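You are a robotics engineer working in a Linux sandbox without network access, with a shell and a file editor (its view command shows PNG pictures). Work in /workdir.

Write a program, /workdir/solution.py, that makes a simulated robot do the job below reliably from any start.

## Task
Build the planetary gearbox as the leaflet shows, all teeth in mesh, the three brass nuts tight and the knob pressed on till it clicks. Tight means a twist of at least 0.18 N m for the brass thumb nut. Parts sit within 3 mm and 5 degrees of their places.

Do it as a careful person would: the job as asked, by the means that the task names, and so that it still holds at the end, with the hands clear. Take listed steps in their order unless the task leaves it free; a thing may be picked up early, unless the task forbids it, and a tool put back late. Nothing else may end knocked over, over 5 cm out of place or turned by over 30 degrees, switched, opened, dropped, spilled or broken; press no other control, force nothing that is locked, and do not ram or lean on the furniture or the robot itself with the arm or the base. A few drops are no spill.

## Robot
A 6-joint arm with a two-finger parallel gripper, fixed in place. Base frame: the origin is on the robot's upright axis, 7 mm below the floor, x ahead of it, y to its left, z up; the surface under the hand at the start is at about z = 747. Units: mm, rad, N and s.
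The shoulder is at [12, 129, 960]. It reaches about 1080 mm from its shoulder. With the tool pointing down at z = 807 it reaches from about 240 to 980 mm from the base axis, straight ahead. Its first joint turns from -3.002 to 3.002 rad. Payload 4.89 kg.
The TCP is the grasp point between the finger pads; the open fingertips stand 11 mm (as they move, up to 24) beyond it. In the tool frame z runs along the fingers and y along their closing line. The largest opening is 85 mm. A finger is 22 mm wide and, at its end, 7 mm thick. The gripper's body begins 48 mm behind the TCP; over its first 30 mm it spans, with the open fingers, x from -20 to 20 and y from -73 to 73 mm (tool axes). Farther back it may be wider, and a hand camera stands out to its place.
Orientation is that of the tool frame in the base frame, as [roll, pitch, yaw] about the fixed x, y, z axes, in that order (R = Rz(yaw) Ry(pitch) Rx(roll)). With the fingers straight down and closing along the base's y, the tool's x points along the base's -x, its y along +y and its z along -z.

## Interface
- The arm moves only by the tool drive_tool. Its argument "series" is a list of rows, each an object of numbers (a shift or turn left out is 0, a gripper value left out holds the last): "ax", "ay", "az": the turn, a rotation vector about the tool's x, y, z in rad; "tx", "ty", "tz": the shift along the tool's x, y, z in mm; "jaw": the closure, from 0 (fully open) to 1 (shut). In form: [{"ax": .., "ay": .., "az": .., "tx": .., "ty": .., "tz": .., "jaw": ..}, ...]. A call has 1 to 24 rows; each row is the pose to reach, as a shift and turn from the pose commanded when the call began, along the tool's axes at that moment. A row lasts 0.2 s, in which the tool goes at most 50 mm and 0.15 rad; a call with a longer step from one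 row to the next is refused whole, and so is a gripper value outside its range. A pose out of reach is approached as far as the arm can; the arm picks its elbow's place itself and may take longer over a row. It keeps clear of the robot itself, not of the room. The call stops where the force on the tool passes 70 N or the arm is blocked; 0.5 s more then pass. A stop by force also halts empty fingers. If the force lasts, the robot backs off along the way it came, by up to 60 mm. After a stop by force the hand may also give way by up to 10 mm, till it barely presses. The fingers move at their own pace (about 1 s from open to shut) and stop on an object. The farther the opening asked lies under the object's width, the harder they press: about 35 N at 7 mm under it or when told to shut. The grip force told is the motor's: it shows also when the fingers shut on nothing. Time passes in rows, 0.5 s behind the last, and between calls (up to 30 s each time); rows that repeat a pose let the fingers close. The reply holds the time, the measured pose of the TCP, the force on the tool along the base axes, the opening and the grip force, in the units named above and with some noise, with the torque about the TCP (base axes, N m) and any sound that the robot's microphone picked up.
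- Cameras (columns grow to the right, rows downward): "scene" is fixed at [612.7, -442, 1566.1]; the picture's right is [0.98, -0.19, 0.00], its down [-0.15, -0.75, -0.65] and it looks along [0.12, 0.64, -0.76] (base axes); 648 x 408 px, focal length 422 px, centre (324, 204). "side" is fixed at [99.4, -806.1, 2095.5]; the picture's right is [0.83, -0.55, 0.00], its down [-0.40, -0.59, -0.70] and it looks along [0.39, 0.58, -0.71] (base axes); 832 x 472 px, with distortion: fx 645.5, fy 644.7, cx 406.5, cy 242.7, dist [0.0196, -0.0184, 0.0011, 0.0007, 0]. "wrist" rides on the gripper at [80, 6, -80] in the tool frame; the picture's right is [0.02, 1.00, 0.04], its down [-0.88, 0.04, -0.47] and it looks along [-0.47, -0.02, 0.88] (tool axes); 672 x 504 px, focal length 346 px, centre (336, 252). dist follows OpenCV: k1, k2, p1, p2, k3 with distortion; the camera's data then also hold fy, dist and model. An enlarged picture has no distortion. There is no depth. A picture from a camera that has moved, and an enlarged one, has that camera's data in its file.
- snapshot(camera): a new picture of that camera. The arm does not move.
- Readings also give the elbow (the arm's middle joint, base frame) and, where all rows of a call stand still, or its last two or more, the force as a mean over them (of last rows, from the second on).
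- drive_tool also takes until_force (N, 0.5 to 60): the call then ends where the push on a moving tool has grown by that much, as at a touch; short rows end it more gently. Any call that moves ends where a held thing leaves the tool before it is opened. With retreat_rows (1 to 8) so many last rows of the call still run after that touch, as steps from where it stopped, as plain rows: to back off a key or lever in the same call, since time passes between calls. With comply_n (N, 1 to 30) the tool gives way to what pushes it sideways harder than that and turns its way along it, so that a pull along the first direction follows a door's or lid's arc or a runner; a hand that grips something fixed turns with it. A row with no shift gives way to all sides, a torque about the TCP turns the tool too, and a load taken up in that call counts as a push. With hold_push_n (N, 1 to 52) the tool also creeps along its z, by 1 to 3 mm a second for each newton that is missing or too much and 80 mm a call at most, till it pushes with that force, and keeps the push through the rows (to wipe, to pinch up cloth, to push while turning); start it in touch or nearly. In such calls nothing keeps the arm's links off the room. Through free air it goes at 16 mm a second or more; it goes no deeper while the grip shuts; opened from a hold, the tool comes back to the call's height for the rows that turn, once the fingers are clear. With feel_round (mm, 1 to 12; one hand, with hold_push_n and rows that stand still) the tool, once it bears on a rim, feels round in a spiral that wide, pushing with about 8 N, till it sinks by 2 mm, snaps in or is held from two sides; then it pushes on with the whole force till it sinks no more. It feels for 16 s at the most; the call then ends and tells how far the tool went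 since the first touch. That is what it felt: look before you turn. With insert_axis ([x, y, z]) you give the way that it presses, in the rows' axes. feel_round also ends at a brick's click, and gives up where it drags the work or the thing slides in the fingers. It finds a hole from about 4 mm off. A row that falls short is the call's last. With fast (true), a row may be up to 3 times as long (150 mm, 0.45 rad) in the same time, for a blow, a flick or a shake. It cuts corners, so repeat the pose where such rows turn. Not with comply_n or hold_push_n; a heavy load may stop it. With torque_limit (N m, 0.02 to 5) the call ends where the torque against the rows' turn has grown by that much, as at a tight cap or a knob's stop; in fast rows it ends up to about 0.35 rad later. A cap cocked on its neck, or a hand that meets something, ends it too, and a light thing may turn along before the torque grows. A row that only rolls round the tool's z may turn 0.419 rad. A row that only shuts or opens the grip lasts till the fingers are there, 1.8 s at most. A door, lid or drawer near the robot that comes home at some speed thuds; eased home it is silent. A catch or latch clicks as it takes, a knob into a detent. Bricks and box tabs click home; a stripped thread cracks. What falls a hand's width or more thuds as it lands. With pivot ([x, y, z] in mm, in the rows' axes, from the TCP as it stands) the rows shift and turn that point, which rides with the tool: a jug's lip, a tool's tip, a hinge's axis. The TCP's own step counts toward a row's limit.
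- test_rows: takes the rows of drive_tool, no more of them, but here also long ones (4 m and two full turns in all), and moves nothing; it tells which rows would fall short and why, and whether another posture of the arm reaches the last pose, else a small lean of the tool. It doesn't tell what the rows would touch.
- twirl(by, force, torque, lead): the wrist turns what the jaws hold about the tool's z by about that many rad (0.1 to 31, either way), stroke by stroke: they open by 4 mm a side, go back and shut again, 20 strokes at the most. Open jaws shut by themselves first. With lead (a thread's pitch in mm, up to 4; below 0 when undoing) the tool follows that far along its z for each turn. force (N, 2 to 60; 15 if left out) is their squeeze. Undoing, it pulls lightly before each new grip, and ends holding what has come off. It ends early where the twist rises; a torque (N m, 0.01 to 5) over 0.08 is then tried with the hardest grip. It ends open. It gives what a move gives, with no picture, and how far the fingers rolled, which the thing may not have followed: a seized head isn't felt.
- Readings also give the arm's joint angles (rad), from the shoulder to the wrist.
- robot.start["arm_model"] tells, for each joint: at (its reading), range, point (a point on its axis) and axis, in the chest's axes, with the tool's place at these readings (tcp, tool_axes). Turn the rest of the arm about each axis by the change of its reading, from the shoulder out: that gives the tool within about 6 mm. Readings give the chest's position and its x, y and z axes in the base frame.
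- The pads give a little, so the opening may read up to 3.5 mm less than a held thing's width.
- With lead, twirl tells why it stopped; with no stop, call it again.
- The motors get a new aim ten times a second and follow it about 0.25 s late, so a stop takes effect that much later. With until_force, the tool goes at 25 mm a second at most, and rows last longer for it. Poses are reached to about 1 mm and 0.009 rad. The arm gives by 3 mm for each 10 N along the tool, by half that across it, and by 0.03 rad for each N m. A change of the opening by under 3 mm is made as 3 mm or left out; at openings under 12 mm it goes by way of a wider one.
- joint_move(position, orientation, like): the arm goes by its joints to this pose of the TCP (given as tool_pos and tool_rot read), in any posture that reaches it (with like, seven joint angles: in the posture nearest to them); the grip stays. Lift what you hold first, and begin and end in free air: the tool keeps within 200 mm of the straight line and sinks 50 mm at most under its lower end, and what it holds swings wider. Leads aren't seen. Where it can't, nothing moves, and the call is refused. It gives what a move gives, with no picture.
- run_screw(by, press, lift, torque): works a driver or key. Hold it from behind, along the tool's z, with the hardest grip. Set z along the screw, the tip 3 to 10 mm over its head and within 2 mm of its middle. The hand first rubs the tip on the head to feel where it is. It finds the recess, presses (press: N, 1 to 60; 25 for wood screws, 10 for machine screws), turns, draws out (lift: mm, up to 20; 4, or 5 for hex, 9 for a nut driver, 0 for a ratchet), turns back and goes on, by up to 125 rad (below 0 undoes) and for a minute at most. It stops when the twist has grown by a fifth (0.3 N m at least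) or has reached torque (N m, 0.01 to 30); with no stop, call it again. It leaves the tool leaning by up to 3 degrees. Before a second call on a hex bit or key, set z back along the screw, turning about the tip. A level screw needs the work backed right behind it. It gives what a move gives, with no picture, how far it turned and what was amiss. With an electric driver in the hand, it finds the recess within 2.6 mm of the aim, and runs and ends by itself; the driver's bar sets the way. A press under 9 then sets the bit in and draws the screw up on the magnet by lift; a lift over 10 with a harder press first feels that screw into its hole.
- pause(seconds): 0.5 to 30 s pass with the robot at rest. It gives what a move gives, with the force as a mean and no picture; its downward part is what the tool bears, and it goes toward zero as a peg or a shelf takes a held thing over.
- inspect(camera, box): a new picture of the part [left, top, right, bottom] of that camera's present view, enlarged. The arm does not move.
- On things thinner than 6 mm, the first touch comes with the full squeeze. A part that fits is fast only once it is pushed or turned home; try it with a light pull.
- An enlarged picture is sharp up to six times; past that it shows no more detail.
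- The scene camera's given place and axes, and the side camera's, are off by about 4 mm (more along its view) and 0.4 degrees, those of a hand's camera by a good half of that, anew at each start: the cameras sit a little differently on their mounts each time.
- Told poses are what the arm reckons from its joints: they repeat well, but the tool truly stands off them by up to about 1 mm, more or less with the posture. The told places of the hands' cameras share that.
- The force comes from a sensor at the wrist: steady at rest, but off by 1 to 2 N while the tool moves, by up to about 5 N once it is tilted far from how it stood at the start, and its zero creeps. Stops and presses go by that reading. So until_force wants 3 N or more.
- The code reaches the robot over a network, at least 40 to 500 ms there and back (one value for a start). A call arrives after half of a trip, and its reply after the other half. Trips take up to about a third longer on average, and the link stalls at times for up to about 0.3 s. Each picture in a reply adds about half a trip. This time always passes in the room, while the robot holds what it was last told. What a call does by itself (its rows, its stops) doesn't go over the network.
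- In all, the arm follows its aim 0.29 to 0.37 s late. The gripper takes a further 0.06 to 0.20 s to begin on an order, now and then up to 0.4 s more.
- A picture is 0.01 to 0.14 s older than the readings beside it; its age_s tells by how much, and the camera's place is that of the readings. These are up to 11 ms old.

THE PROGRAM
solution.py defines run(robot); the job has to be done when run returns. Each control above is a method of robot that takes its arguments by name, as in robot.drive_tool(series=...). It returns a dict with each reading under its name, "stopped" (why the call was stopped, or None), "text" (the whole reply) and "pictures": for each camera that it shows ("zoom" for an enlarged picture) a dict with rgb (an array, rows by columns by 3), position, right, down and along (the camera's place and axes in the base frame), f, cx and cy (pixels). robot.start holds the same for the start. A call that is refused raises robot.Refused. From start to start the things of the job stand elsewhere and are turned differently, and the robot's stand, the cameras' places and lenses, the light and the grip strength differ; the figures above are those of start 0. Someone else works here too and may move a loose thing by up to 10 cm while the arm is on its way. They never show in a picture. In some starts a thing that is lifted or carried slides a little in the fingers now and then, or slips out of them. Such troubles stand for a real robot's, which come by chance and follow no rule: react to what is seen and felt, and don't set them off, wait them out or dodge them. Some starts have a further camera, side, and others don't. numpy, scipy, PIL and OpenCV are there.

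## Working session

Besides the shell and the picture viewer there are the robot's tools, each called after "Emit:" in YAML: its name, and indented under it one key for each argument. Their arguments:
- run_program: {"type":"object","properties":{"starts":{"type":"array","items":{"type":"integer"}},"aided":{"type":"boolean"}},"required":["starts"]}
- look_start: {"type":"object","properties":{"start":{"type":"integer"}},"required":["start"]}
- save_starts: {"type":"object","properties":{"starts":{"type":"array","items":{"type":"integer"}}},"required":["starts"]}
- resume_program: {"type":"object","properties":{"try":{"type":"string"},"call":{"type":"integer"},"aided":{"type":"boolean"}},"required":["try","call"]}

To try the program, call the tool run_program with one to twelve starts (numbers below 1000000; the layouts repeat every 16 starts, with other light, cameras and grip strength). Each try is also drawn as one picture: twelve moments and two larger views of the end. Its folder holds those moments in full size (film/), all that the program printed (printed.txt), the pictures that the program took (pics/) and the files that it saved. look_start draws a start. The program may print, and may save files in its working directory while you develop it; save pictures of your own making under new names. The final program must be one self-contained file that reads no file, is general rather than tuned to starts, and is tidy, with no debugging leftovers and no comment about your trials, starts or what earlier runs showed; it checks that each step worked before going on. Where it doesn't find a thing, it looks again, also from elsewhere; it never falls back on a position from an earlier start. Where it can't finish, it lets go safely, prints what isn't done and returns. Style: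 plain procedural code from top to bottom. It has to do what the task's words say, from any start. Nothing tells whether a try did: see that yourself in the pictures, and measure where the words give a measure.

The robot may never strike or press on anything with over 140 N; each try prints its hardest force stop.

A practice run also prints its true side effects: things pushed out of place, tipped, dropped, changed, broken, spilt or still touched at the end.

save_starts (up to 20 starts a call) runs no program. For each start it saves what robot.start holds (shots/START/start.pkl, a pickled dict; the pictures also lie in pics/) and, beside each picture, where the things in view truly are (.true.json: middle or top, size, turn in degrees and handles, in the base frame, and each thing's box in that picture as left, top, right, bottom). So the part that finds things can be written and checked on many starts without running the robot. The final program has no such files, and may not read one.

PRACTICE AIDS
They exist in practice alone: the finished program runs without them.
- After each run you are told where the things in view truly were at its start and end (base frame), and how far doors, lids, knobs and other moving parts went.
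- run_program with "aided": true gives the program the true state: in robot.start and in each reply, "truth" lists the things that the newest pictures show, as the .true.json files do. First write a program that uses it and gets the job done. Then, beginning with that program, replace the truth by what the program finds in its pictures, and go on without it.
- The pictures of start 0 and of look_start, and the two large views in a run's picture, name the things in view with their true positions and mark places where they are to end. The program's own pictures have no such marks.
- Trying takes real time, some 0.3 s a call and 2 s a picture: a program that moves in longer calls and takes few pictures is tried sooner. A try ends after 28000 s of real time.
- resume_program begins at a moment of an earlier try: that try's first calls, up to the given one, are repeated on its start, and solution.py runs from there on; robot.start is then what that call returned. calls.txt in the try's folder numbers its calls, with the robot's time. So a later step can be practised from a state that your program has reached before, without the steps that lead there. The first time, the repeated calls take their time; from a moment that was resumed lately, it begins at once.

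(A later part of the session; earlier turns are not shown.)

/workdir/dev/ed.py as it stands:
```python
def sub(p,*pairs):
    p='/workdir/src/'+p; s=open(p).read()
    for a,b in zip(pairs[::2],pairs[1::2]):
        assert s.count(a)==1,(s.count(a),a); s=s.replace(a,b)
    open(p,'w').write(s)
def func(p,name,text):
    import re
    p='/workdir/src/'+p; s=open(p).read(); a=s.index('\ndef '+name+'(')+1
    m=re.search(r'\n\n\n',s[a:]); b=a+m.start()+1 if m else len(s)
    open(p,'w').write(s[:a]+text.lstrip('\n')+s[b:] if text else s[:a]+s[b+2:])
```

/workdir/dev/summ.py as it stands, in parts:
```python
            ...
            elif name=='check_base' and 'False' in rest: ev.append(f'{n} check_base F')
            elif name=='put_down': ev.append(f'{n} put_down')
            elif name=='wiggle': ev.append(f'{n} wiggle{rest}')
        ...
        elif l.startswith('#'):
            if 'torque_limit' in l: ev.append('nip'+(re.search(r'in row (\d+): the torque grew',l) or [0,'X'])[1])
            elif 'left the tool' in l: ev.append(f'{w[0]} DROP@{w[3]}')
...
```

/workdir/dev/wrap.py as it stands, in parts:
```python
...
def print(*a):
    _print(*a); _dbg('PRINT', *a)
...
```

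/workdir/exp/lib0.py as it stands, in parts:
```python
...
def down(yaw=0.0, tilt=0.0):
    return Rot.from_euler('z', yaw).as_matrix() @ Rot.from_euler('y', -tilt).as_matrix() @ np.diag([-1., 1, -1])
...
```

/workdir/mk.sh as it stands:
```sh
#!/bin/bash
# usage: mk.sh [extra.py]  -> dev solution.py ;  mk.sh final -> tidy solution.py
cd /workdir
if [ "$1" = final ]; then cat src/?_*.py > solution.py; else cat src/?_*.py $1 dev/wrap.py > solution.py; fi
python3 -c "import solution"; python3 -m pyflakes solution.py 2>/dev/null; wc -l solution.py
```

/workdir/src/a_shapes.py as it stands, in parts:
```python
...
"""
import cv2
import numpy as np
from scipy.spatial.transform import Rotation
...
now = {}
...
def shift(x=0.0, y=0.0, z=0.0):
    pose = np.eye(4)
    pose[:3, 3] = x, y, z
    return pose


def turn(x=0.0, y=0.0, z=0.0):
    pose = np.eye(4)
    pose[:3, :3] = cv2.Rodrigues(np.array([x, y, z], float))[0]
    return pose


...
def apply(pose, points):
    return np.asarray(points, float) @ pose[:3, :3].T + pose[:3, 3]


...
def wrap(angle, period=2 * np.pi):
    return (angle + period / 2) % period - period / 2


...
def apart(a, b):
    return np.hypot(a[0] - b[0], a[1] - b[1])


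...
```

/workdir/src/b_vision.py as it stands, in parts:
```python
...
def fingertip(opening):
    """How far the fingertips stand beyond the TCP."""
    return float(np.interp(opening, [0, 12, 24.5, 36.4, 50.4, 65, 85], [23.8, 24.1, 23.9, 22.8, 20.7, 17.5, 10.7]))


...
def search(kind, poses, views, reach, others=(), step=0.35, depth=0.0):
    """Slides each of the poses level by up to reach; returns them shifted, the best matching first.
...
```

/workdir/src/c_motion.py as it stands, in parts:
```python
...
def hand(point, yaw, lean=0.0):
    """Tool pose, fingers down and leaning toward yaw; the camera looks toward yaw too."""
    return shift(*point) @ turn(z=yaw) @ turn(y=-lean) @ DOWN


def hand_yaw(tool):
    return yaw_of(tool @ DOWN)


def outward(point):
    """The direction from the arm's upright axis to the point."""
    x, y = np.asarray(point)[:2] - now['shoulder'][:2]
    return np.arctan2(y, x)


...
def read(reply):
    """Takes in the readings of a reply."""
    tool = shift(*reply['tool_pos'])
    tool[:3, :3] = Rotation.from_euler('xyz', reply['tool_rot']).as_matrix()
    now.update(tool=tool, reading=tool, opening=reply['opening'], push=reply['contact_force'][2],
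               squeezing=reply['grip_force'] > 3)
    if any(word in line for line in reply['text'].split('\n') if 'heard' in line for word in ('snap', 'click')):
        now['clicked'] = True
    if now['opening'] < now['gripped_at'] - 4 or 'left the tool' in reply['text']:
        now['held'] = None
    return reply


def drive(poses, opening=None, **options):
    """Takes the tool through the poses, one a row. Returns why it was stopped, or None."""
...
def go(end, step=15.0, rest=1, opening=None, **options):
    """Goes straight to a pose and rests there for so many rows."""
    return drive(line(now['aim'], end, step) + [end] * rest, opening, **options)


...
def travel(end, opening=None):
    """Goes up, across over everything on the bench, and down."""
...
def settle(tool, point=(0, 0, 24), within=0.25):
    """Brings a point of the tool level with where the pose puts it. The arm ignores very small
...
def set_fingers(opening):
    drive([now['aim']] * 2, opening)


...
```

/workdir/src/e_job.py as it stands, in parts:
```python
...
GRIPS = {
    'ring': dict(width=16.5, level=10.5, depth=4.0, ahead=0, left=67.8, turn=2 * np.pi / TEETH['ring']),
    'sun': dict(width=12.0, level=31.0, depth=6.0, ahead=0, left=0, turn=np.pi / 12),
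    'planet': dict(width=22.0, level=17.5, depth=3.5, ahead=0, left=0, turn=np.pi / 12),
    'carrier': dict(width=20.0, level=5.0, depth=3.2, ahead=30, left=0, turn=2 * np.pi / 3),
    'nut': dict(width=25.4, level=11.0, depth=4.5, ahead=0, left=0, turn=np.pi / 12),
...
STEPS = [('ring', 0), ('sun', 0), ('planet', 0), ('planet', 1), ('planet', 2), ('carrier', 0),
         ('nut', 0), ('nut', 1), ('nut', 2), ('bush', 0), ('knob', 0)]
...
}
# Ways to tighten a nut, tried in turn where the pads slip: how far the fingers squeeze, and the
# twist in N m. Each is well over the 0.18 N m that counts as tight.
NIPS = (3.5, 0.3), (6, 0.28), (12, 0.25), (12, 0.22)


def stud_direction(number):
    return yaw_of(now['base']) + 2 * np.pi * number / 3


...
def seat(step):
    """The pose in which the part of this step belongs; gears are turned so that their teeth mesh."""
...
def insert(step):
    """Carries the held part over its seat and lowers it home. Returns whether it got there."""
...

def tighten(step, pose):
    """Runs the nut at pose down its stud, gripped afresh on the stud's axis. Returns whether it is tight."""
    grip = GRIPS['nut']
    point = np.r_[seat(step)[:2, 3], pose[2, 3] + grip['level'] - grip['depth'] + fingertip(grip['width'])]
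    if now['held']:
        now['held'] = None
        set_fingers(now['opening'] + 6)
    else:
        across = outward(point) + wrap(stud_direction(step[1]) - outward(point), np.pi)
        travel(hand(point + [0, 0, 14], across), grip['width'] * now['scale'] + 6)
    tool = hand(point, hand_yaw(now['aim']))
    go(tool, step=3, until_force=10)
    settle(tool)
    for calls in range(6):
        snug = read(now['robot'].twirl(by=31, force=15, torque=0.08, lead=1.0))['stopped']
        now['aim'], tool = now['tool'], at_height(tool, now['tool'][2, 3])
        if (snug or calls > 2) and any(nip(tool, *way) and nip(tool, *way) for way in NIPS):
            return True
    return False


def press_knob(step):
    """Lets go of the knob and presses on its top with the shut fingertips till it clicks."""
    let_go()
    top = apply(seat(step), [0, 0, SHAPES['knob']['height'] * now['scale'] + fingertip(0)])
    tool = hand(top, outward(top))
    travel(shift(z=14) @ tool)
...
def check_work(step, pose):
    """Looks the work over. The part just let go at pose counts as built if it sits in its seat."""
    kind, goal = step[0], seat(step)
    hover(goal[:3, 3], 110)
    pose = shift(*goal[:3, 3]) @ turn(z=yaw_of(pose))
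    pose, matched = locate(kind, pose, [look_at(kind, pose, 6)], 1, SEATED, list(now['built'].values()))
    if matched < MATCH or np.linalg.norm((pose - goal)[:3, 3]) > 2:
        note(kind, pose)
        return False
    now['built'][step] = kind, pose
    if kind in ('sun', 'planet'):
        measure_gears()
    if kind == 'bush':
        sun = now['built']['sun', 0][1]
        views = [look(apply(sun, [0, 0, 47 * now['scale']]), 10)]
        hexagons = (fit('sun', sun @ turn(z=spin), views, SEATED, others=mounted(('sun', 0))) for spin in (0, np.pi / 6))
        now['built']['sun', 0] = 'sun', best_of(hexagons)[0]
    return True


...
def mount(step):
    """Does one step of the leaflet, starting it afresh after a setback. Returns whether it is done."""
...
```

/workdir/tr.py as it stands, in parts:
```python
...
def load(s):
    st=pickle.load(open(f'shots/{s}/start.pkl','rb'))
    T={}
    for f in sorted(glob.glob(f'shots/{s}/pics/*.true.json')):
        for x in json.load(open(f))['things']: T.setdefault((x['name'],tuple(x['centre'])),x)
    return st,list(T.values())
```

Emit:
resume_program:
  try: "018_start40"
  call: 209
  aided: true

```text
start 40: the program ran to its end; ended at 540 s after 122 calls; force stops 0; side effects: none; picture: runs/020_start40/film.png
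truly, at the start (base frame, mm): gearbox base middle [700.0, 155.0, 776.0], turned -1.0 degrees; ring gear middle [678.0, 347.0, 754.0], turned -24.0 degrees; sun gear middle [806.0, 26.0, 771.0], turned -11.0 degrees; planet gear middle [417.0, -26.0, 758.0], turned 80.0 degrees; planet gear middle [837.0, 451.0, 758.0], turned 70.0 degrees; planet gear middle [831.0, -276.0, 758.0], turned 97.0 degrees; planet carrier middle [603.0, 0.0, 751.0], turned -157.0 degrees; shaft bush middle [414.0, 337.0, 754.0], turned 61.0 degrees; brass thumb nut middle [567.0, -278.0, 755.0], turned -140.0 degrees; brass thumb nut middle [732.0, -10.0, 755.0], turned 169.0 degrees; brass thumb nut middle [534.0, 123.0, 755.0], turned -93.0 degrees; drive knob middle [969.0, 360.0, 760.0], turned 117.0 degrees
truly, at the end (base frame, mm): gearbox base middle [700.0, 156.0, 776.0], turned -1.0 degrees; ring gear middle [700.0, 156.0, 772.0], turned -27.0 degrees; sun gear middle [700.0, 156.0, 789.0], turned -15.0 degrees; planet gear middle [666.0, 137.0, 775.0], turned 124.0 degrees; planet gear middle [701.0, 195.0, 775.0], turned 124.0 degrees; planet gear middle [733.0, 136.0, 775.0], turned 76.0 degrees; planet carrier middle [691.0, 151.0, 790.0], turned 119.0 degrees; shaft bush middle [414.0, 337.0, 754.0], turned 61.0 degrees; brass thumb nut middle [567.0, -278.0, 755.0], turned -140.0 degrees; brass thumb nut middle [732.0, -10.0, 755.0], turned 169.0 degrees; brass thumb nut middle [701.0, 195.0, 802.0], turned 163.0 degrees; drive knob middle [969.0, 360.0, 760.0], turned 117.0 degrees; leaflet middle [982.0, 43.0, 879.0], turned -84.0 degrees
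start b-1 rel211 M0.01 g0  ;
 b-1 rel210 M0.14 g26  ; b-1 rel210 M0.1 g26  ; b-1 rel210 M0.18 g26  ; b-1 rel210 M0.16 g24  ; b-1 rel210 M0.16 g25  ; b-1 rel210 M0.18 g25  ; b-1 rel210 M0.15 g26  ; b-1 rel210 M0.18 g26  ; b-1 rel209 M0.24 g26  ; b-1 rel209 M0.23 g27  ; b-1 rel208 M0.22 g27  ; b-1 rel208 M0.2 g26  ; b-1 rel208 M0.11 g26  ; b-1 rel208 M0.1 g25  ; b-1 rel208 M0.13 g24  ; b-1 rel208 M0.16 g23  ;
 b-1 rel205 M0.3 g53  ; b-1 rel203 M0.36 g53  ; b-1 rel200 M0.39 g53  ; b-1 rel198 M0.47 g52  ; b-1 rel196 M0.5 g53  ; b-1 rel195 M0.5 g52  ; b-1 rel194 M0.49 g51  ; b-1 rel194 M0.47 g52  ; b-1 rel193 M0.45 g51  ; b-1 rel193 M0.41 g52  ; b-1 rel193 M0.49 g53  ; b-1 rel192 M0.5 g53  ; b-1 rel191 M0.58 g53  ; b-1 rel190 M0.53 g54  ; b-1 rel190 M0.58 g54  ; b-1 rel190 M0.58 g54  ;
 b-1 rel190 M0.77 g90  ; b-1 rel190 M0.81 g90  ; b-1 rel190 M0.96 g90  ; b-1 rel190 M0.81 g88  ; b-1 rel190 M0.91 g87  ; b-1 rel190 M0.91 g87  ; b-1 rel189 M0.59 g87  ; b-1 rel187 M0.73 g86  ; b-1 rel186 M0.69 g88  ; b-1 rel185 M0.85 g89  ; b-1 rel183 M0.77 g89  ; b-1 rel181 M0.88 g90  ; b-1 rel178 M0.72 g89  ; b-1 rel177 M0.88 g90  ; b-1 rel175 M0.83 g90  ; b-1 rel174 M0.9 g90  ; b-1 rel173 M0.75 g90  ; b-1 rel172 M0.8 g90  ; b-1 rel171 M0.32 g90  ; b-1 rel168 M0.38 g90  ; b-1 rel166 M0.42 g90  ; b-1 rel164 M0.83 g90  ; b-1 rel164 M0.88 g91  ; b-1 rel164 M0.91 g90  ;open b-1 rel164 M0.01 g0  ;
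```

```bash
cd /workdir && for r in 44 63 49 4; do grep "<nip\| nip<\| twirl " runs/018_start$r/trace.txt | grep "torque_limit\|twirl" | head -14 | sed -E 's/^(#[0-9]+) t[0-9.]+ (\w+) [^ ]+ \[[^,]*, [^,]*, ([^]]*)\].*/\2 \3/; s/drive //' | tr '\n' ' '; echo; done; grep -c . runs/020_start40/calls.txt; tail -5 runs/020_start40/calls.txt | cut -c1-250
```

```text
twirl 825.6 twirl 822.3 twirl 822.1 816.1 813.9 814.9 814.4 twirl 814.8 813.8 813.9 813.6 813.9 twirl 825.3 twirl 822.4 
twirl 817.6 twirl 816.7 twirl 816.6 812.8 809.8 811.8 811.7 twirl 811.8 807.9 807.8 807.8 807.8 809.2 807.8 
twirl 832.3 twirl 830.5 826.9 828.2 830.2 twirl 833.2 twirl 831.1 827.2 827.4 831.0 twirl 832.4 twirl 830.0 826.1 826.4 
twirl 823.6 twirl 822.2 twirl 822.1 819.0 816.7 818.9 821.4 twirl 822.3 twirl 821.2 twirl 820.5 816.8 815.8 817.3 820.2 
331
327 536.5 s drive_tool
328 536.5 s snapshot
329 538.9 s drive_tool
330 539.0 s snapshot
331 540.1 s drive_tool
```

```bash
cd /workdir
cat > tmp/e.py <<'E'
import sys; sys.path.insert(0,'dev')
from ed import *
sub('e_job.py',"""# Ways to tighten a nut, tried in turn where the pads slip: how far the fingers squeeze, and the
# twist in N m. Each is well over the 0.18 N m that counts as tight.
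NIPS = (3.5, 0.3), (6, 0.28), (12, 0.25), (12, 0.22)
""","""# Twists in N m: where a nut has run down, the least that counts as tight, and what it is given.
SNUG, TIGHT, NUT_TORQUE = 0.08, 0.18, 0.33
""")
func('e_job.py','nip','''
def twirl(torque):
    """Turns the nut stroke by stroke till it resists. Returns why that ended."""
    for _ in range(4):
        stopped = read(now['robot'].twirl(by=31, force=15, torque=torque, lead=1.0))['stopped']
        now['aim'] = now['tool']
        if stopped:
            return stopped
    return ''


def nip(tool, squeeze):
    """One stroke on the nut, bearing down on it so that the base doesn't turn along. Returns whether
    the twist was reached."""
    width = GRIPS['nut']['width'] * now['scale']
    go(tool)
    set_fingers(width - squeeze)
    stopped = drive([tool @ shift(z=3) @ turn(z=0.05 * row) for row in range(9)], torque_limit=NUT_TORQUE)
    set_fingers(width + 9)
    return 'torque grew' in (stopped or '')
''')
func('e_job.py','tighten','''
def tighten(step, pose):
    """Runs the nut at pose down its stud, gripped afresh on the stud's axis. Returns whether it is tight."""
    grip = GRIPS['nut']
    point = apply(seat(step), [0, 0, grip['level'] - grip['depth'] + fingertip(grip['width'])])
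    raised = shift(z=(pose - seat(step))[2, 3])
    if now['held']:
        now['held'] = None
        set_fingers(now['opening'] + 6)
    else:
        across = outward(point) + wrap(stud_direction(step[1]) - outward(point), np.pi)
        travel(raised @ hand(point + [0, 0, 14], across), grip['width'] * now['scale'] + 6)
    tool = hand(point, hand_yaw(now['aim']))
    go(raised @ tool, step=3, until_force=10)
    settle(raised @ tool)
    twirl(SNUG)
    if any(nip(tool, squeeze) and nip(tool, squeeze) for squeeze in (6, 12)):
        return True
    go(tool)
    for _ in range(3):
        stopped = twirl(NUT_TORQUE)
        slipped_at = re.search(r'([0-9.]+) N m', stopped)
        if 'rose to the torque' in stopped or slipped_at and float(slipped_at[1]) > TIGHT:
            return True
    return False
''')
sub('a_shapes.py',"import cv2\n","import re\n\nimport cv2\n")
E
python3 tmp/e.py
cat > dev/nuts.py <<'E'


def _rel(tag):
    T = now['robot'].snapshot(camera='wrist')['truth']
    b = [t for t in T if t['name'] == 'gearbox base'][0]
    n = min([t for t in T if t['name'] == 'brass thumb nut'], key=lambda t: apart(t['centre'], now['tool'][:3, 3]))
    print(tag, f"b{b['yaw']:.0f} rel{(n['yaw']-b['yaw'])%360:.0f} z{now['tool'][2,3]:.1f}")
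_nip0, _twirl0 = nip, twirl
def nip(tool, squeeze):
    r = _nip0(tool, squeeze); _rel(f'nip {squeeze} {r}'); return r
def twirl(t):
    r = _twirl0(t); _rel(f'twirl {t} {r[-30:]}'); return r
def run(robot):
    import glob
    best = min((_pk.load(open(f, 'rb')) for f in glob.glob('/workdir/runs/018_*/now_*carrier0.pkl')), key=lambda s: np.linalg.norm(s['reading'][:3, 3] - robot.start['tool_pos']))
    now.update(best, robot=robot)
    for step in STEPS[6:9]:
        mount(step)
E
./mk.sh dev/nuts.py; ls runs/018_start{44,63,7,4}/now*carrier0*; grep -B6 "SNAP.*carrier0" runs/018_start44/trace.txt | cut -c1-70
```

```text
1544 solution.py
runs/018_start4/now_251_carrier0.pkl
runs/018_start44/now_232_carrier0.pkl
runs/018_start63/now_327_carrier0.pkl
runs/018_start7/now_316_carrier0.pkl
> #228 t383.4 insert ((('carrier', 0),), True)
#229 t384.7 drive drive<set_fingers<let_go [867.1, 88.9, 808.9] y-2.19
#230 t385.8 drive drive<go<withdraw [867.0, 88.9, 846.6] y-2.196 F[-0.
#231 t388.7 drive drive<travel<hover [848.9, 62.9, 850.7] y-3.056 F[-0
  fit[276] carrier best_of [232] [848.4, 63.23, 783.45] yaw 54.13 tilt
> #232 t388.7 check_work (True, '[-0.26, -0.42, 0.38] yaw 119.87 tilt 
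SNAP 232 carrier0
```

Emit:
resume_program:
  try: "018_start44"
  call: 232
  aided: true

```text
start 44: the program ran to its end; ended at 1273 s after 135 calls; force stops 0; side effects: none; picture: runs/021_start44/film.png
truly, at the start (base frame, mm): gearbox base middle [848.0, 64.0, 771.0], turned -156.0 degrees; ring gear middle [791.0, 302.0, 748.0], turned -12.0 degrees; sun gear middle [718.0, -52.0, 766.0], turned -171.0 degrees; planet gear middle [700.0, 464.0, 751.0], turned 56.0 degrees; planet gear middle [1074.0, 255.0, 751.0], turned -78.0 degrees; planet gear middle [1039.0, 313.0, 751.0], turned -107.0 degrees; planet carrier middle [602.0, 142.0, 744.0], turned 131.0 degrees; shaft bush middle [834.0, -244.0, 748.0], turned 74.0 degrees; brass thumb nut middle [598.0, -169.0, 748.0], turned 70.0 degrees; brass thumb nut middle [766.0, -90.0, 748.0], turned -7.0 degrees; brass thumb nut middle [925.0, -46.0, 748.0], turned 119.0 degrees; drive knob middle [825.0, 510.0, 754.0], turned 28.0 degrees
truly, at the end (base frame, mm): gearbox base middle [848.0, 64.0, 771.0], turned -156.0 degrees; ring gear middle [848.0, 64.0, 766.0], turned -29.0 degrees; sun gear middle [848.0, 64.0, 784.0], turned -163.0 degrees; planet gear middle [807.0, 68.0, 770.0], turned 36.0 degrees; planet gear middle [865.0, 26.0, 770.0], turned -156.0 degrees; planet gear middle [873.0, 97.0, 770.0], turned -59.0 degrees; planet carrier middle [853.0, 54.0, 786.0], turned -156.0 degrees; shaft bush middle [834.0, -244.0, 748.0], turned 74.0 degrees; brass thumb nut middle [806.0, 68.0, 798.0], turned -96.0 degrees; brass thumb nut middle [872.0, 97.0, 798.0], turned 164.0 degrees; brass thumb nut middle [865.0, 26.0, 798.0], turned -97.0 degrees; drive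 knob middle [825.0, 510.0, 754.0], turned 28.0 degrees; leaflet middle [1100.0, -12.0, 865.0], turned -95.0 degrees
twirl 0.08 t rose to the torque asked for b-156 rel67 z821.9
nip 6 False b-156 rel64 z819.1
nip 12 False b-156 rel60 z818.5
twirl 0.33 trokes slip, at about 0.29 N m b-156 rel58 z820.4
twirl 0.08 t rose to the torque asked for b-156 rel330 z822.1
nip 6 False b-156 rel330 z819.0
nip 12 False b-156 rel330 z818.3
twirl 0.33 t rose to the torque asked for b-156 rel320 z818.4
twirl 0.08 t rose to the torque asked for b-156 rel70 z821.3
nip 6 False b-156 rel68 z819.2
nip 12 False b-156 rel64 z818.6
twirl 0.33 trokes slip, at about 0.30 N m b-156 rel60 z821.1
```

Emit:
resume_program:
  try: "018_start7"
  call: 316
  aided: true

```text
start 7: the program ran to its end; ended at 2029 s after 382 calls; force stops 0; side effects: none; picture: runs/022_start7/film.png
truly, at the start (base frame, mm): gearbox base middle [733.0, 73.0, 766.0], turned -100.0 degrees; ring gear middle [597.0, 301.0, 744.0], turned -147.0 degrees; sun gear middle [610.0, -66.0, 762.0], turned 120.0 degrees; planet gear middle [887.0, 365.0, 748.0], turned 66.0 degrees; planet gear middle [746.0, 374.0, 748.0], turned 130.0 degrees; planet gear middle [627.0, -166.0, 748.0], turned 14.0 degrees; planet carrier middle [903.0, -255.0, 741.0], turned -39.0 degrees; shaft bush middle [704.0, -154.0, 744.0], turned 2.0 degrees; brass thumb nut middle [701.0, -231.0, 745.0], turned -98.0 degrees; brass thumb nut middle [826.0, 331.0, 745.0], turned -107.0 degrees; brass thumb nut middle [805.0, 282.0, 745.0], turned -162.0 degrees; drive knob middle [735.0, -91.0, 750.0], turned 1.0 degrees; extruder cover middle [607.0, -400.0, 744.0], turned -67.0 degrees
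truly, at the end (base frame, mm): gearbox base middle [849.0, -76.0, 766.0], turned 136.0 degrees; ring gear middle [849.0, -77.0, 762.0], turned 38.0 degrees; sun gear middle [849.0, -76.0, 779.0], turned -163.0 degrees; planet gear middle [887.0, -85.0, 765.0], turned -134.0 degrees; planet gear middle [822.0, -105.0, 765.0], turned -13.0 degrees; planet gear middle [838.0, -39.0, 765.0], turned -36.0 degrees; planet carrier middle [859.0, -79.0, 780.0], turned -104.0 degrees; shaft bush middle [704.0, -154.0, 744.0], turned 2.0 degrees; brass thumb nut middle [838.0, -38.0, 792.0], turned -10.0 degrees; brass thumb nut middle [887.0, -86.0, 792.0], turned 175.0 degrees; brass thumb nut middle [822.0, -105.0, 792.0], turned -56.0 degrees; drive knob middle [667.0, -82.0, 750.0], turned 45.0 degrees; leaflet middle [1079.0, 95.0, 865.0], turned -82.0 degrees; red thumb nut middle [766.0, -446.0, 745.0], turned -44.0 degrees; extruder cover middle [607.0, -400.0, 744.0], turned -67.0 degrees
twirl 0.08 t rose to the torque asked for b-100 rel190 z816.3
nip 6 False b-103 rel171 z814.5
nip 12 False b-125 rel171 z812.1
twirl 0.33 t rose to the torque asked for b67 rel167 z815.3
twirl 0.08 t rose to the torque asked for b62 rel73 z815.9
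nip 6 False b59 rel54 z814.9
nip 12 False b36 rel54 z811.8
twirl 0.33 t rose to the torque asked for b35 rel44 z815.7
twirl 0.08 t rose to the torque asked for b33 rel44 z814.4
nip 6 False b12 rel43 z814.3
nip 12 False b-10 rel43 z810.8
twirl 0.33 t rose to the torque asked for b80 rel40 z814.6
twirl 0.08 t rose to the torque asked for b79 rel39 z814.3
nip 6 False b57 rel40 z814.2
nip 12 False b36 rel39 z812.1
twirl 0.33 t rose to the torque asked for b-60 rel39 z814.9
twirl 0.08 t rose to the torque asked for b-60 rel248 z816.4
nip 6 False b-65 rel231 z814.2
nip 12 False b-87 rel231 z812.2
twirl 0.33 t rose to the torque asked for b-7 rel218 z815.7
twirl 0.08 t rose to the torque asked for b-8 rel218 z814.8
nip 6 False b-29 rel218 z815.0
nip 12 False b-50 rel217 z812.1
twirl 0.33 t rose to the torque asked for b-35 rel215 z816.2
twirl 0.08 t rose to the torque asked for b-36 rel216 z814.4
nip 6 False b-57 rel215 z812.0
nip 12 False b-78 rel214 z811.7
twirl 0.33 t rose to the torque asked for b136 rel214 z814.9
```

```bash
cd /workdir && grep "nip<" runs/022_start7/trace.txt | head -16 | sed -E 's/ drive [^ ]+//' | cut -c1-220; echo; grep "nip<" runs/021_start44/trace.txt | head -8 | sed -E 's/ drive [^ ]+//' | cut -c1-220
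```

```text
#25 t797.1 [771.5, 67.0, 814.5] y-3.061 F[0.7, -0.1, 1.4] M[0.0, 0.12, 0.02] op35.5 g0.1  
#26 t798.9 [771.8, 66.6, 814.7] y-3.061 F[-0.8, -1.8, 1.1] M[0.27, 0.23, 0.08] op24.0 g38.2  mean force: [-0.46, -1.67, 1.57]
#27 t801.5 [772.1, 66.4, 814.6] y2.838 F[-0.5, -1.7, 7.0] M[0.43, 0.04, 0.46] op24.0 g38.1 {'torque_limit': 0.33} 
#28 t803.9 [772.2, 66.5, 814.5] y2.836 F[0.2, -0.3, 0.8] M[0.02, 0.07, 0.01] op34.1 g0.0  mean force: [0.35, -0.04, 0.73]
#30 t805.9 [770.8, 66.2, 811.5] y-3.07 F[1.0, 0.5, 0.8] M[-0.08, 0.16, -0.01] op34.1 g0.0  
#31 t807.6 [770.8, 66.2, 811.6] y-3.07 F[-0.1, 1.8, 2.1] M[-0.97, 0.24, 0.06] op24.0 g64.1  mean force: [0.76, 0.14, 1.35]
#32 t810.2 [771.3, 66.4, 811.6] y2.829 F[-1.1, -1.9, 1.1] M[0.53, 0.26, 0.19] op24.0 g64.0 {'torque_limit': 0.33} 
#33 t811.8 [771.6, 66.6, 812.1] y2.819 F[0.6, -0.1, 0.7] M[0.01, 0.12, 0.01] op33.6 g0.0  mean force: [0.54, -0.04, 0.03]
#107 t1095.3 [812.5, 12.7, 814.9] y-3.022 F[0.9, 0.1, 0.6] M[-0.01, 0.15, 0.02] op35.5 g0.1  
#108 t1097.1 [812.8, 12.3, 814.9] y-3.022 F[1.6, -3.1, 0.7] M[0.35, 0.09, -0.09] op24.5 g38.0  mean force: [0.04, 0.74, 0.99]
#109 t1099.7 [813.2, 12.7, 814.9] y2.869 F[1.3, -0.5, 6.5] M[-0.45, 0.38, 0.25] op24.5 g38.5 {'torque_limit': 0.33} 
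#110 t1102.1 [813.1, 12.6, 814.9] y2.868 F[0.9, -0.2, 0.7] M[0.02, 0.16, 0.0] op34.1 g0.0  mean force: [0.89, -0.13, 0.65]
#112 t1104.1 [813.3, 12.4, 811.3] y-3.026 F[1.0, 0.2, 1.0] M[-0.01, 0.17, 0.0] op34.1 g0.0  
#113 t1105.9 [812.7, 12.1, 811.1] y-3.032 F[1.4, -1.1, 0.3] M[0.52, -0.27, -0.16] op24.0 g61.2  mean force: [0.76, 1.35, 1.16]
#114 t1108.9 [812.3, 12.3, 811.1] y2.86 F[-0.1, 1.2, 0.7] M[0.0, -0.27, 0.27] op24.0 g61.6 {'torque_limit': 0.33} 
#115 t1110.4 [812.5, 12.5, 811.8] y2.859 F[1.0, 0.1, 0.4] M[0.0, 0.17, 0.0] op33.1 g0.1  mean force: [0.95, 0.01, -0.88]

#23 t564.7 [865.1, 25.3, 821.6] y2.78 F[0.5, 1.2, -0.2] M[-0.15, 0.07, -0.01] op38.8 g0.0  
#24 t566.6 [865.1, 25.5, 821.7] y2.782 F[-0.1, 1.3, -0.2] M[-0.06, -0.01, 0.0] op25.6 g16.5  mean force: [0.28, 1.31, -0.05]
#25 t569.2 [865.8, 25.0, 820.1] y2.382 F[-0.8, 0.8, 3.2] M[-0.11, -0.06, 0.05] op25.6 g17.8 {'torque_limit': 0.33} 
#26 t570.5 [865.6, 25.1, 819.1] y2.382 F[-0.2, 0.1, -0.3] M[-0.02, -0.04, 0.0] op36.0 g0.0  mean force: [-0.32, 0.36, 0.31]
#28 t572.4 [865.4, 26.2, 821.2] y2.784 F[-0.1, 0.4, -1.0] M[-0.06, -0.01, 0.0] op36.0 g0.1  
#29 t573.9 [865.2, 25.7, 821.3] y2.782 F[-0.5, -0.1, -0.7] M[-0.02, -0.03, -0.03] op25.6 g29.8  mean force: [-0.27, -0.01, -0.88]
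#30 t578.0 [865.4, 25.1, 820.3] y2.382 F[1.3, -0.4, 3.0] M[-0.04, -0.11, 0.15] op25.6 g30.5 {'torque_limit': 0.33} 
#31 t579.5 [865.4, 25.1, 818.5] y2.382 F[0.0, 0.5, 0.0] M[-0.07, -0.04, 0.01] op35.6 g0.0  mean force: [0.15, 0.46, 0.85]
```

```bash
cd /workdir && for r in 49 11; do grep "<nip\|nip<" runs/018_start$r/trace.txt | head -11 | sed -E 's/ drive [^ ]+//; s/mean force.*//; s/ M\[[^]]*\]//' | cut -c1-150; done
```

```text
#347 t738.1 [804.4, 268.6, 830.7] y-2.941 F[0.6, 0.3, 1.3] op39.1 g0.0  
#348 t739.8 [804.4, 268.5, 830.8] y-2.941 F[0.5, -0.2, 1.3] op26.5 g17.4  
#349 t741.4 [804.4, 268.5, 830.7] y-2.939 F[-1.4, -0.3, 8.9] op26.5 g17.1 {'hold_push_n': 8} 
#350 t744.6 [805.0, 268.6, 826.9] y2.986 F[-0.2, 0.2, 8.1] op26.5 g14.6 {'hold_push_n': 8, 'torque_limit': 0.3} 
#351 t746.4 [805.0, 268.6, 826.8] y2.983 F[1.4, 0.5, 1.6] op36.4 g0.1  
#352 t747.9 [804.9, 268.0, 828.2] y-2.95 F[0.8, 0.4, 0.5] op36.7 g0.0  
#353 t749.7 [804.7, 268.5, 828.3] y-2.95 F[2.2, 3.4, 0.3] op26.5 g41.1  
#354 t751.2 [804.7, 268.5, 828.2] y-2.948 F[0.0, 2.3, 8.2] op26.5 g40.5 {'hold_push_n': 8} 
#355 t752.6 [804.6, 268.5, 828.2] y-3.002 F[1.3, 1.7, 1.4] op26.5 g40.8 {'hold_push_n': 8, 'torque_limit': 0.28} stopped in row 3: the torque grew by 
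#356 t754.0 [804.6, 268.5, 828.2] y-3.0 F[1.3, 0.7, 0.3] op36.4 g0.1  
#357 t755.1 [804.7, 268.4, 830.2] y-2.944 F[1.0, 0.7, 0.9] op36.4 g0.0  
#236 t558.3 [634.4, 256.3, 813.1] y-2.691 F[0.3, -1.1, 0.3] op38.0 g0.0  
#237 t559.6 [634.4, 256.3, 813.1] y-2.691 F[0.2, -0.9, -0.1] op25.6 g15.8  
#238 t561.0 [634.3, 256.3, 813.1] y-2.693 F[-2.3, -1.6, 9.0] op25.6 g15.8 {'hold_push_n': 8} 
#239 t565.4 [635.4, 256.5, 809.6] y-3.049 F[-1.8, -0.2, 5.7] op25.6 g15.1 {'hold_push_n': 8, 'torque_limit': 0.3} 
#240 t567.3 [635.4, 256.5, 809.6] y-3.049 F[0.0, -0.6, -1.0] op36.0 g0.2  
#241 t568.8 [634.5, 256.1, 809.7] y-2.696 F[0.5, -0.3, -0.6] op36.0 g0.1  
#242 t570.4 [634.4, 256.4, 809.8] y-2.696 F[0.1, 0.4, -1.0] op25.6 g36.1  
#243 t571.9 [634.4, 256.4, 809.8] y-2.698 F[-1.9, -0.6, 7.7] op25.6 g35.3 {'hold_push_n': 8} 
#244 t574.4 [635.1, 256.9, 809.6] y-2.828 F[-0.1, 0.5, -0.3] op25.6 g35.2 {'hold_push_n': 8, 'torque_limit': 0.28} stopped in row 6: the torque grew b
#245 t575.7 [635.0, 256.8, 809.6] y-2.819 F[0.1, -0.4, -1.2] op35.6 g0.0  
#246 t576.9 [635.0, 256.6, 813.0] y-2.684 F[0.1, -0.5, -0.9] op35.6 g0.0  
```

```bash
cd /workdir
cat > tmp/e.py <<'E'
import sys; sys.path.insert(0,'dev')
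from ed import *
sub('e_job.py',"""# Twists in N m: where a nut has run down, the least that counts as tight, and what it is given.
SNUG, TIGHT, NUT_TORQUE = 0.08, 0.18, 0.33
""","""# Twists in N m: where a nut has run down, the least that counts as tight, what the loose base bears
# without turning along, and what it bears while it is pushed down.
SNUG, TIGHT, FIRM, FIRMER = 0.08, 0.18, 0.23, 0.29
""","""    stopped = drive([tool @ shift(z=3) @ turn(z=0.05 * row) for row in range(9)], torque_limit=NUT_TORQUE)
    set_fingers(width + 9)
    return 'torque grew' in (stopped or '')
""","""    stopped = drive([tool] * 2 + [tool @ turn(z=0.05 * row) for row in range(10)], hold_push_n=10, torque_limit=FIRMER)
    slid = tool[2, 3] - now['tool'][2, 3]
    set_fingers(width + 9)
    return 'torque grew' in (stopped or '') and slid < 4
""","for squeeze in (6, 12))","for squeeze in (6, 6, 12))","twirl(NUT_TORQUE)","twirl(FIRM)",
"""    go(tool)
    for _ in range(3):
""","""    # Pads that slip under the push hold more without it.
    go(tool)
    for _ in range(3):
""","""    if matched < MATCH or np.linalg.norm((pose - goal)[:3, 3]) > 2:""","""    if matched < MATCH or apart(pose[:3, 3], goal[:3, 3]) > 3.5 or abs(pose[2, 3] - goal[2, 3]) > 2:""")
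sub('c_motion.py',"""    drive([now['aim']] * 2, opening)
""","""    aim = now['aim']
    if not drive([aim] * 2, opening):
        now['aim'] = aim
""")
E
python3 tmp/e.py; ./mk.sh dev/nuts.py
```

```text
1549 solution.py
```

Emit:
resume_program:
  try: "018_start44"
  call: 232
  aided: true

```text
start 44: the program ran to its end; ended at 1128 s after 153 calls; force stops 0; side effects: none; picture: runs/023_start44/film.png
truly, at the start (base frame, mm): gearbox base middle [848.0, 64.0, 771.0], turned -156.0 degrees; ring gear middle [791.0, 302.0, 748.0], turned -12.0 degrees; sun gear middle [718.0, -52.0, 766.0], turned -171.0 degrees; planet gear middle [700.0, 464.0, 751.0], turned 56.0 degrees; planet gear middle [1074.0, 255.0, 751.0], turned -78.0 degrees; planet gear middle [1039.0, 313.0, 751.0], turned -107.0 degrees; planet carrier middle [602.0, 142.0, 744.0], turned 131.0 degrees; shaft bush middle [834.0, -244.0, 748.0], turned 74.0 degrees; brass thumb nut middle [598.0, -169.0, 748.0], turned 70.0 degrees; brass thumb nut middle [766.0, -90.0, 748.0], turned -7.0 degrees; brass thumb nut middle [925.0, -46.0, 748.0], turned 119.0 degrees; drive knob middle [825.0, 510.0, 754.0], turned 28.0 degrees
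truly, at the end (base frame, mm): gearbox base middle [848.0, 63.0, 771.0], turned -156.0 degrees; ring gear middle [848.0, 64.0, 766.0], turned -29.0 degrees; sun gear middle [848.0, 63.0, 784.0], turned -163.0 degrees; planet gear middle [807.0, 68.0, 770.0], turned 36.0 degrees; planet gear middle [865.0, 25.0, 770.0], turned -156.0 degrees; planet gear middle [873.0, 97.0, 770.0], turned -59.0 degrees; planet carrier middle [853.0, 54.0, 786.0], turned -156.0 degrees; shaft bush middle [834.0, -244.0, 748.0], turned 74.0 degrees; brass thumb nut middle [807.0, 68.0, 798.0], turned -95.0 degrees; brass thumb nut middle [872.0, 97.0, 798.0], turned 173.0 degrees; brass thumb nut middle [865.0, 25.0, 798.0], turned -100.0 degrees; drive knob middle [825.0, 510.0, 754.0], turned 28.0 degrees; leaflet middle [1100.0, -12.0, 865.0], turned -95.0 degrees
twirl 0.08 t rose to the torque asked for b-156 rel66 z823.2
nip 6 False b-156 rel65 z813.4
nip 6 False b-156 rel64 z813.4
nip 12 False b-156 rel60 z815.6
twirl 0.23 t rose to the torque asked for b-156 rel56 z819.9
twirl 0.08 t rose to the torque asked for b-156 rel336 z822.3
nip 6 False b-156 rel331 z813.7
nip 6 False b-156 rel330 z813.7
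nip 12 False b-156 rel330 z814.5
twirl 0.23 t rose to the torque asked for b-156 rel329 z819.2
twirl 0.08 t rose to the torque asked for b-156 rel71 z823.1
nip 6 False b-156 rel70 z812.8
nip 6 False b-156 rel69 z811.3
nip 12 False b-156 rel66 z815.6
twirl 0.23 t rose to the torque asked for b-156 rel61 z820.1
```

Emit:
resume_program:
  try: "018_start7"
  call: 316
  aided: true

```text
start 7: the program ran to its end; ended at 1304 s after 152 calls; force stops 0; side effects: none; picture: runs/024_start7/film.png
truly, at the start (base frame, mm): gearbox base middle [733.0, 73.0, 766.0], turned -100.0 degrees; ring gear middle [597.0, 301.0, 744.0], turned -147.0 degrees; sun gear middle [610.0, -66.0, 762.0], turned 120.0 degrees; planet gear middle [887.0, 365.0, 748.0], turned 66.0 degrees; planet gear middle [746.0, 374.0, 748.0], turned 130.0 degrees; planet gear middle [627.0, -166.0, 748.0], turned 14.0 degrees; planet carrier middle [903.0, -255.0, 741.0], turned -39.0 degrees; shaft bush middle [704.0, -154.0, 744.0], turned 2.0 degrees; brass thumb nut middle [701.0, -231.0, 745.0], turned -98.0 degrees; brass thumb nut middle [826.0, 331.0, 745.0], turned -107.0 degrees; brass thumb nut middle [805.0, 282.0, 745.0], turned -162.0 degrees; drive knob middle [735.0, -91.0, 750.0], turned 1.0 degrees; extruder cover middle [607.0, -400.0, 744.0], turned -67.0 degrees
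truly, at the end (base frame, mm): gearbox base middle [735.0, 67.0, 766.0], turned 150.0 degrees; ring gear middle [735.0, 67.0, 762.0], turned 48.0 degrees; sun gear middle [735.0, 67.0, 779.0], turned -135.0 degrees; planet gear middle [774.0, 67.0, 765.0], turned -132.0 degrees; planet gear middle [715.0, 33.0, 765.0], turned -11.0 degrees; planet gear middle [715.0, 101.0, 765.0], turned -35.0 degrees; planet carrier middle [745.0, 67.0, 780.0], turned -90.0 degrees; shaft bush middle [704.0, -154.0, 744.0], turned 2.0 degrees; brass thumb nut middle [715.0, 101.0, 792.0], turned 122.0 degrees; brass thumb nut middle [774.0, 67.0, 792.0], turned 77.0 degrees; brass thumb nut middle [715.0, 33.0, 792.0], turned -43.0 degrees; drive knob middle [735.0, -91.0, 750.0], turned 1.0 degrees; leaflet middle [1046.0, 92.0, 865.0], turned -85.0 degrees
twirl 0.08 t rose to the torque asked for b-99 rel190 z818.6
nip 6 False b-102 rel169 z814.1
nip 6 False b-123 rel167 z814.4
nip 12 False b-147 rel166 z814.8
twirl 0.23 t rose to the torque asked for b-149 rel167 z814.9
twirl 0.08 t rose to the torque asked for b-148 rel294 z816.9
nip 6 True b-148 rel288 z813.9
nip 6 True b-148 rel287 z814.0
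twirl 0.08 t rose to the torque asked for b-148 rel354 z817.2
nip 6 False b-152 rel334 z814.4
nip 6 False b-174 rel333 z814.8
nip 12 False b163 rel332 z814.7
twirl 0.23 t rose to the torque asked for b150 rel332 z814.3
```

```bash
cd /workdir
grep "nip<\| twirl " runs/024_start7/trace.txt | sed -E 's/ drive [^ ]+//; s/mean force.*//; s/\{.by[^}]*\}//' | cut -c1-170 | grep -v "g0\.[012]  $" | head -34; grep "torque_limit" runs/018_start7/trace.txt | sed -E 's/ drive [^ ]+//' | cut -c1-170
```

```text
PRINT twirl 0.08 t rose to the torque asked for b-99 rel190 z818.6
#21 t794.5 [771.3, 66.2, 814.4] y-3.06 F[1.3, 0.2, 0.9] M[-0.63, 0.12, 0.1] op24.0 g37.5  
#22 t797.9 [772.3, 66.2, 814.1] y2.791 F[-0.6, -1.1, 10.5] M[-0.18, 0.11, 0.57] op24.0 g37.9 {'hold_push_n': 10, 'torque_limit': 0.29} 
#26 t804.3 [771.1, 66.5, 814.7] y-3.061 F[2.5, -0.1, 0.5] M[0.61, 0.2, -0.07] op24.0 g38.4  
#27 t807.5 [771.6, 66.3, 814.4] y2.789 F[-1.1, -0.2, 10.5] M[-0.29, 0.29, 0.51] op24.0 g38.4 {'hold_push_n': 10, 'torque_limit': 0.29} 
#31 t813.0 [771.1, 66.9, 814.8] y-3.067 F[2.6, -2.0, 0.6] M[0.99, 0.22, 0.0] op24.0 g62.9  
#32 t816.4 [771.7, 66.1, 814.8] y2.784 F[0.4, -2.0, 9.3] M[-0.48, 0.31, 0.38] op24.0 g63.3 {'hold_push_n': 10, 'torque_limit': 0.29} 
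PRINT twirl 0.23 t rose to the torque asked for b-149 rel167 z814.9
PRINT twirl 0.08 t rose to the torque asked for b-148 rel294 z816.9
#100 t1080.0 [772.9, 134.5, 814.1] y-2.862 F[1.8, -1.2, 0.2] M[0.05, 0.04, -0.07] op24.0 g43.2  
#101 t1082.3 [772.8, 134.6, 813.9] y-2.981 F[0.6, 2.0, 2.6] M[-0.12, 0.29, 0.06] op24.0 g43.1 {'hold_push_n': 10, 'torque_limit': 0.29} stopped in row 7: the torque grew 
#105 t1086.8 [772.4, 135.3, 814.2] y-2.855 F[0.8, 1.5, 2.4] M[-0.06, 0.37, 0.18] op24.5 g37.6  
#106 t1088.5 [772.6, 135.2, 814.1] y-2.882 F[0.4, -0.6, 1.4] M[0.13, 0.22, -0.28] op24.5 g37.6 {'hold_push_n': 10, 'torque_limit': 0.29} stopped in row 6: the torque grew
PRINT twirl 0.08 t rose to the torque asked for b-148 rel354 z817.2
#133 t1261.7 [715.2, 100.3, 814.6] y-2.854 F[-0.7, -0.6, 1.3] M[0.65, 0.3, 0.03] op24.0 g37.3  
#134 t1264.9 [715.4, 99.9, 814.4] y3.0 F[-2.0, -0.4, 13.0] M[0.43, 0.26, 0.44] op24.0 g37.9 {'hold_push_n': 10, 'torque_limit': 0.29} 
#138 t1270.6 [714.5, 100.6, 815.0] y-2.862 F[-0.6, 1.2, 1.0] M[-0.58, 0.01, 0.16] op24.0 g38.6  
#139 t1273.8 [714.7, 100.5, 814.8] y2.995 F[0.4, 1.2, 9.5] M[0.19, 0.29, 0.43] op24.0 g39.1 {'hold_push_n': 10, 'torque_limit': 0.29} 
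#143 t1280.0 [714.5, 100.3, 814.7] y-2.864 F[-0.3, 1.6, 0.5] M[-0.91, -0.23, -0.13] op24.5 g62.2  
#144 t1283.5 [715.2, 99.9, 814.7] y2.992 F[0.1, -1.1, 10.6] M[0.25, 0.34, 0.26] op24.5 g62.7 {'hold_push_n': 10, 'torque_limit': 0.29} 
PRINT twirl 0.23 t rose to the torque asked for b150 rel332 z814.3
#341 t801.9 [771.4, 66.9, 817.7] y3.126 F[0.9, 0.1, 1.4] M[-0.07, 0.18, -0.11] op24.0 g17.0 {'hold_push_n': 8, 'torque_limit': 0.3} stopped in row 4: the torque grew by t
#346 t809.4 [772.0, 66.8, 817.8] y-3.082 F[1.4, -0.1, 1.6] M[0.09, 0.21, -0.2] op24.0 g19.0 {'hold_push_n': 8, 'torque_limit': 0.3} stopped in row 3: the torque grew by t
#386 t1007.5 [719.5, 111.0, 815.7] y2.62 F[1.6, -0.6, 0.9] M[-0.2, 0.23, -0.13] op24.0 g17.0 {'hold_push_n': 8, 'torque_limit': 0.3} stopped in row 4: the torque grew by 
#391 t1015.2 [719.5, 110.9, 815.8] y2.681 F[1.7, 0.5, 1.3] M[-0.22, 0.27, -0.12] op24.5 g18.7 {'hold_push_n': 8, 'torque_limit': 0.3} stopped in row 3: the torque grew by
#417 t1191.8 [707.4, 44.3, 815.8] y3.011 F[0.5, -0.7, 1.4] M[0.04, 0.14, -0.2] op24.0 g17.6 {'hold_push_n': 8, 'torque_limit': 0.3} stopped in row 9: the torque grew by t
#422 t1198.6 [708.6, 44.6, 816.0] y-3.073 F[1.0, 0.0, 2.0] M[0.07, 0.1, -0.24] op24.5 g18.7 {'hold_push_n': 8, 'torque_limit': 0.3} stopped in row 3: the torque grew by t
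```

```bash
cd /workdir
cat > tmp/e.py <<'E'
import sys; sys.path.insert(0,'dev')
from ed import *
sub('e_job.py',"""# Twists in N m: where a nut has run down, the least that counts as tight, what the loose base bears
# without turning along, and what it bears while it is pushed down.
SNUG, TIGHT, FIRM, FIRMER = 0.08, 0.18, 0.23, 0.29
""","""# Twists in N m: where a nut has run down, the least that counts as tight, and what it is given.
SNUG, TIGHT, FIRM = 0.08, 0.18, 0.23
""","""    if any(nip(tool, squeeze) and nip(tool, squeeze) for squeeze in (6, 6, 12)):
        return True
    # Pads that slip under the push hold more without it.
    go(tool)
    for _ in range(3):
        stopped = twirl(FIRM)
        slipped_at = re.search(r'([0-9.]+) N m', stopped)
        if 'rose to the torque' in stopped or slipped_at and float(slipped_at[1]) > TIGHT:
            return True
    return False
""","""    # A hard grip shakes the work, so lighter ones come first.
    if any(nip(tool, squeeze) > FIRM for squeeze in (3, 6, 12)):
        return True
    # Pads that slip under the push hold more without it.
    go(tool)
    stopped = twirl(FIRM) + twirl(FIRM + 0.03)
    return 'rose to the torque' in stopped or any(float(twist) > TIGHT for twist in re.findall(r'([0-9.]+) N m', stopped))
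""")
func('e_job.py','nip','''
def nip(tool, squeeze):
    """Turns the nut in small steps till the twist is firm or the pads slip, bearing down on it so that
    the base doesn't turn along. Returns the least twist of the last three steps."""
    width = GRIPS['nut']['width'] * now['scale']
    go(tool)
    level, unloaded, twists = now['tool'][2, 3], now['twist'], [0.0]
    set_fingers(width - squeeze)
    drive([now['aim']] * 3, hold_push_n=9)
    while min(twists[-3:]) <= FIRM and now['tool'][2, 3] > level - 2.5 and len(twists) < 14:
        drive([now['aim'] @ turn(z=angle) for angle in (0.025, 0.05)], hold_push_n=9)
        twists.append(now['twist'] - unloaded)
    set_fingers(width + 9)
    return min(twists[-3:])
''')
sub('c_motion.py',"""push=reply['contact_force'][2],
               squeezing""","""push=reply['contact_force'][2],
               twist=reply['moment'][2], squeezing""")
p='/workdir/dev/summ.py'; s=open(p).read()
s=s.replace("            elif name=='put_down'","            elif name=='nip': ev.append('nip'+re.sub(r'[()]','',rest).replace(',,',':')[:7])\n            elif name=='put_down'")
s=s.replace("""            if 'torque_limit' in l""","""            if ' twirl ' in l and "'torque': 0.08" not in l: ev.append('HARD'+('' if 'rose' in l else l[-22:]))
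            elif 'torque_limit' in l""")
open(p,'w').write(s)
E
python3 tmp/e.py; ./mk.sh; sed -n '/^def twirl/,/^def press_knob/p' src/e_job.py
```

```text
1530 solution.py
def twirl(torque):
    """Turns the nut stroke by stroke till it resists. Returns why that ended."""
    for _ in range(4):
        stopped = read(now['robot'].twirl(by=31, force=15, torque=torque, lead=1.0))['stopped']
        now['aim'] = now['tool']
        if stopped:
            return stopped
    return ''


def nip(tool, squeeze):
    """Turns the nut in small steps till the twist is firm or the pads slip, bearing down on it so that
    the base doesn't turn along. Returns the least twist of the last three steps."""
    width = GRIPS['nut']['width'] * now['scale']
    go(tool)
    level, unloaded, twists = now['tool'][2, 3], now['twist'], [0.0]
    set_fingers(width - squeeze)
    drive([now['aim']] * 3, hold_push_n=9)
    while min(twists[-3:]) <= FIRM and now['tool'][2, 3] > level - 2.5 and len(twists) < 14:
        drive([now['aim'] @ turn(z=angle) for angle in (0.025, 0.05)], hold_push_n=9)
        twists.append(now['twist'] - unloaded)
    set_fingers(width + 9)
    return min(twists[-3:])


def tighten(step, pose):
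    """Runs the nut at pose down its stud, gripped afresh on the stud's axis. Returns whether it is tight."""
    grip = GRIPS['nut']
    point = apply(seat(step), [0, 0, grip['level'] - grip['depth'] + fingertip(grip['width'])])
    raised = shift(z=(pose - seat(step))[2, 3])
    if now['held']:
        now['held'] = None
        set_fingers(now['opening'] + 6)
    else:
        across = outward(point) + wrap(stud_direction(step[1]) - outward(point), np.pi)
        travel(raised @ hand(point + [0, 0, 14], across), grip['width'] * now['scale'] + 6)
    tool = hand(point, hand_yaw(now['aim']))
    go(raised @ tool, step=3, until_force=10)
    settle(raised @ tool)
    twirl(SNUG)
    # A hard grip shakes the work, so lighter ones come first.
    if any(nip(tool, squeeze) > FIRM for squeeze in (3, 6, 12)):
        return True
    # Pads that slip under the push hold more without it.
    go(tool)
    stopped = twirl(FIRM) + twirl(FIRM + 0.03)
    return 'rose to the torque' in stopped or any(float(twist) > TIGHT for twist in re.findall(r'([0-9.]+) N m', stopped))


def press_knob(step):
```

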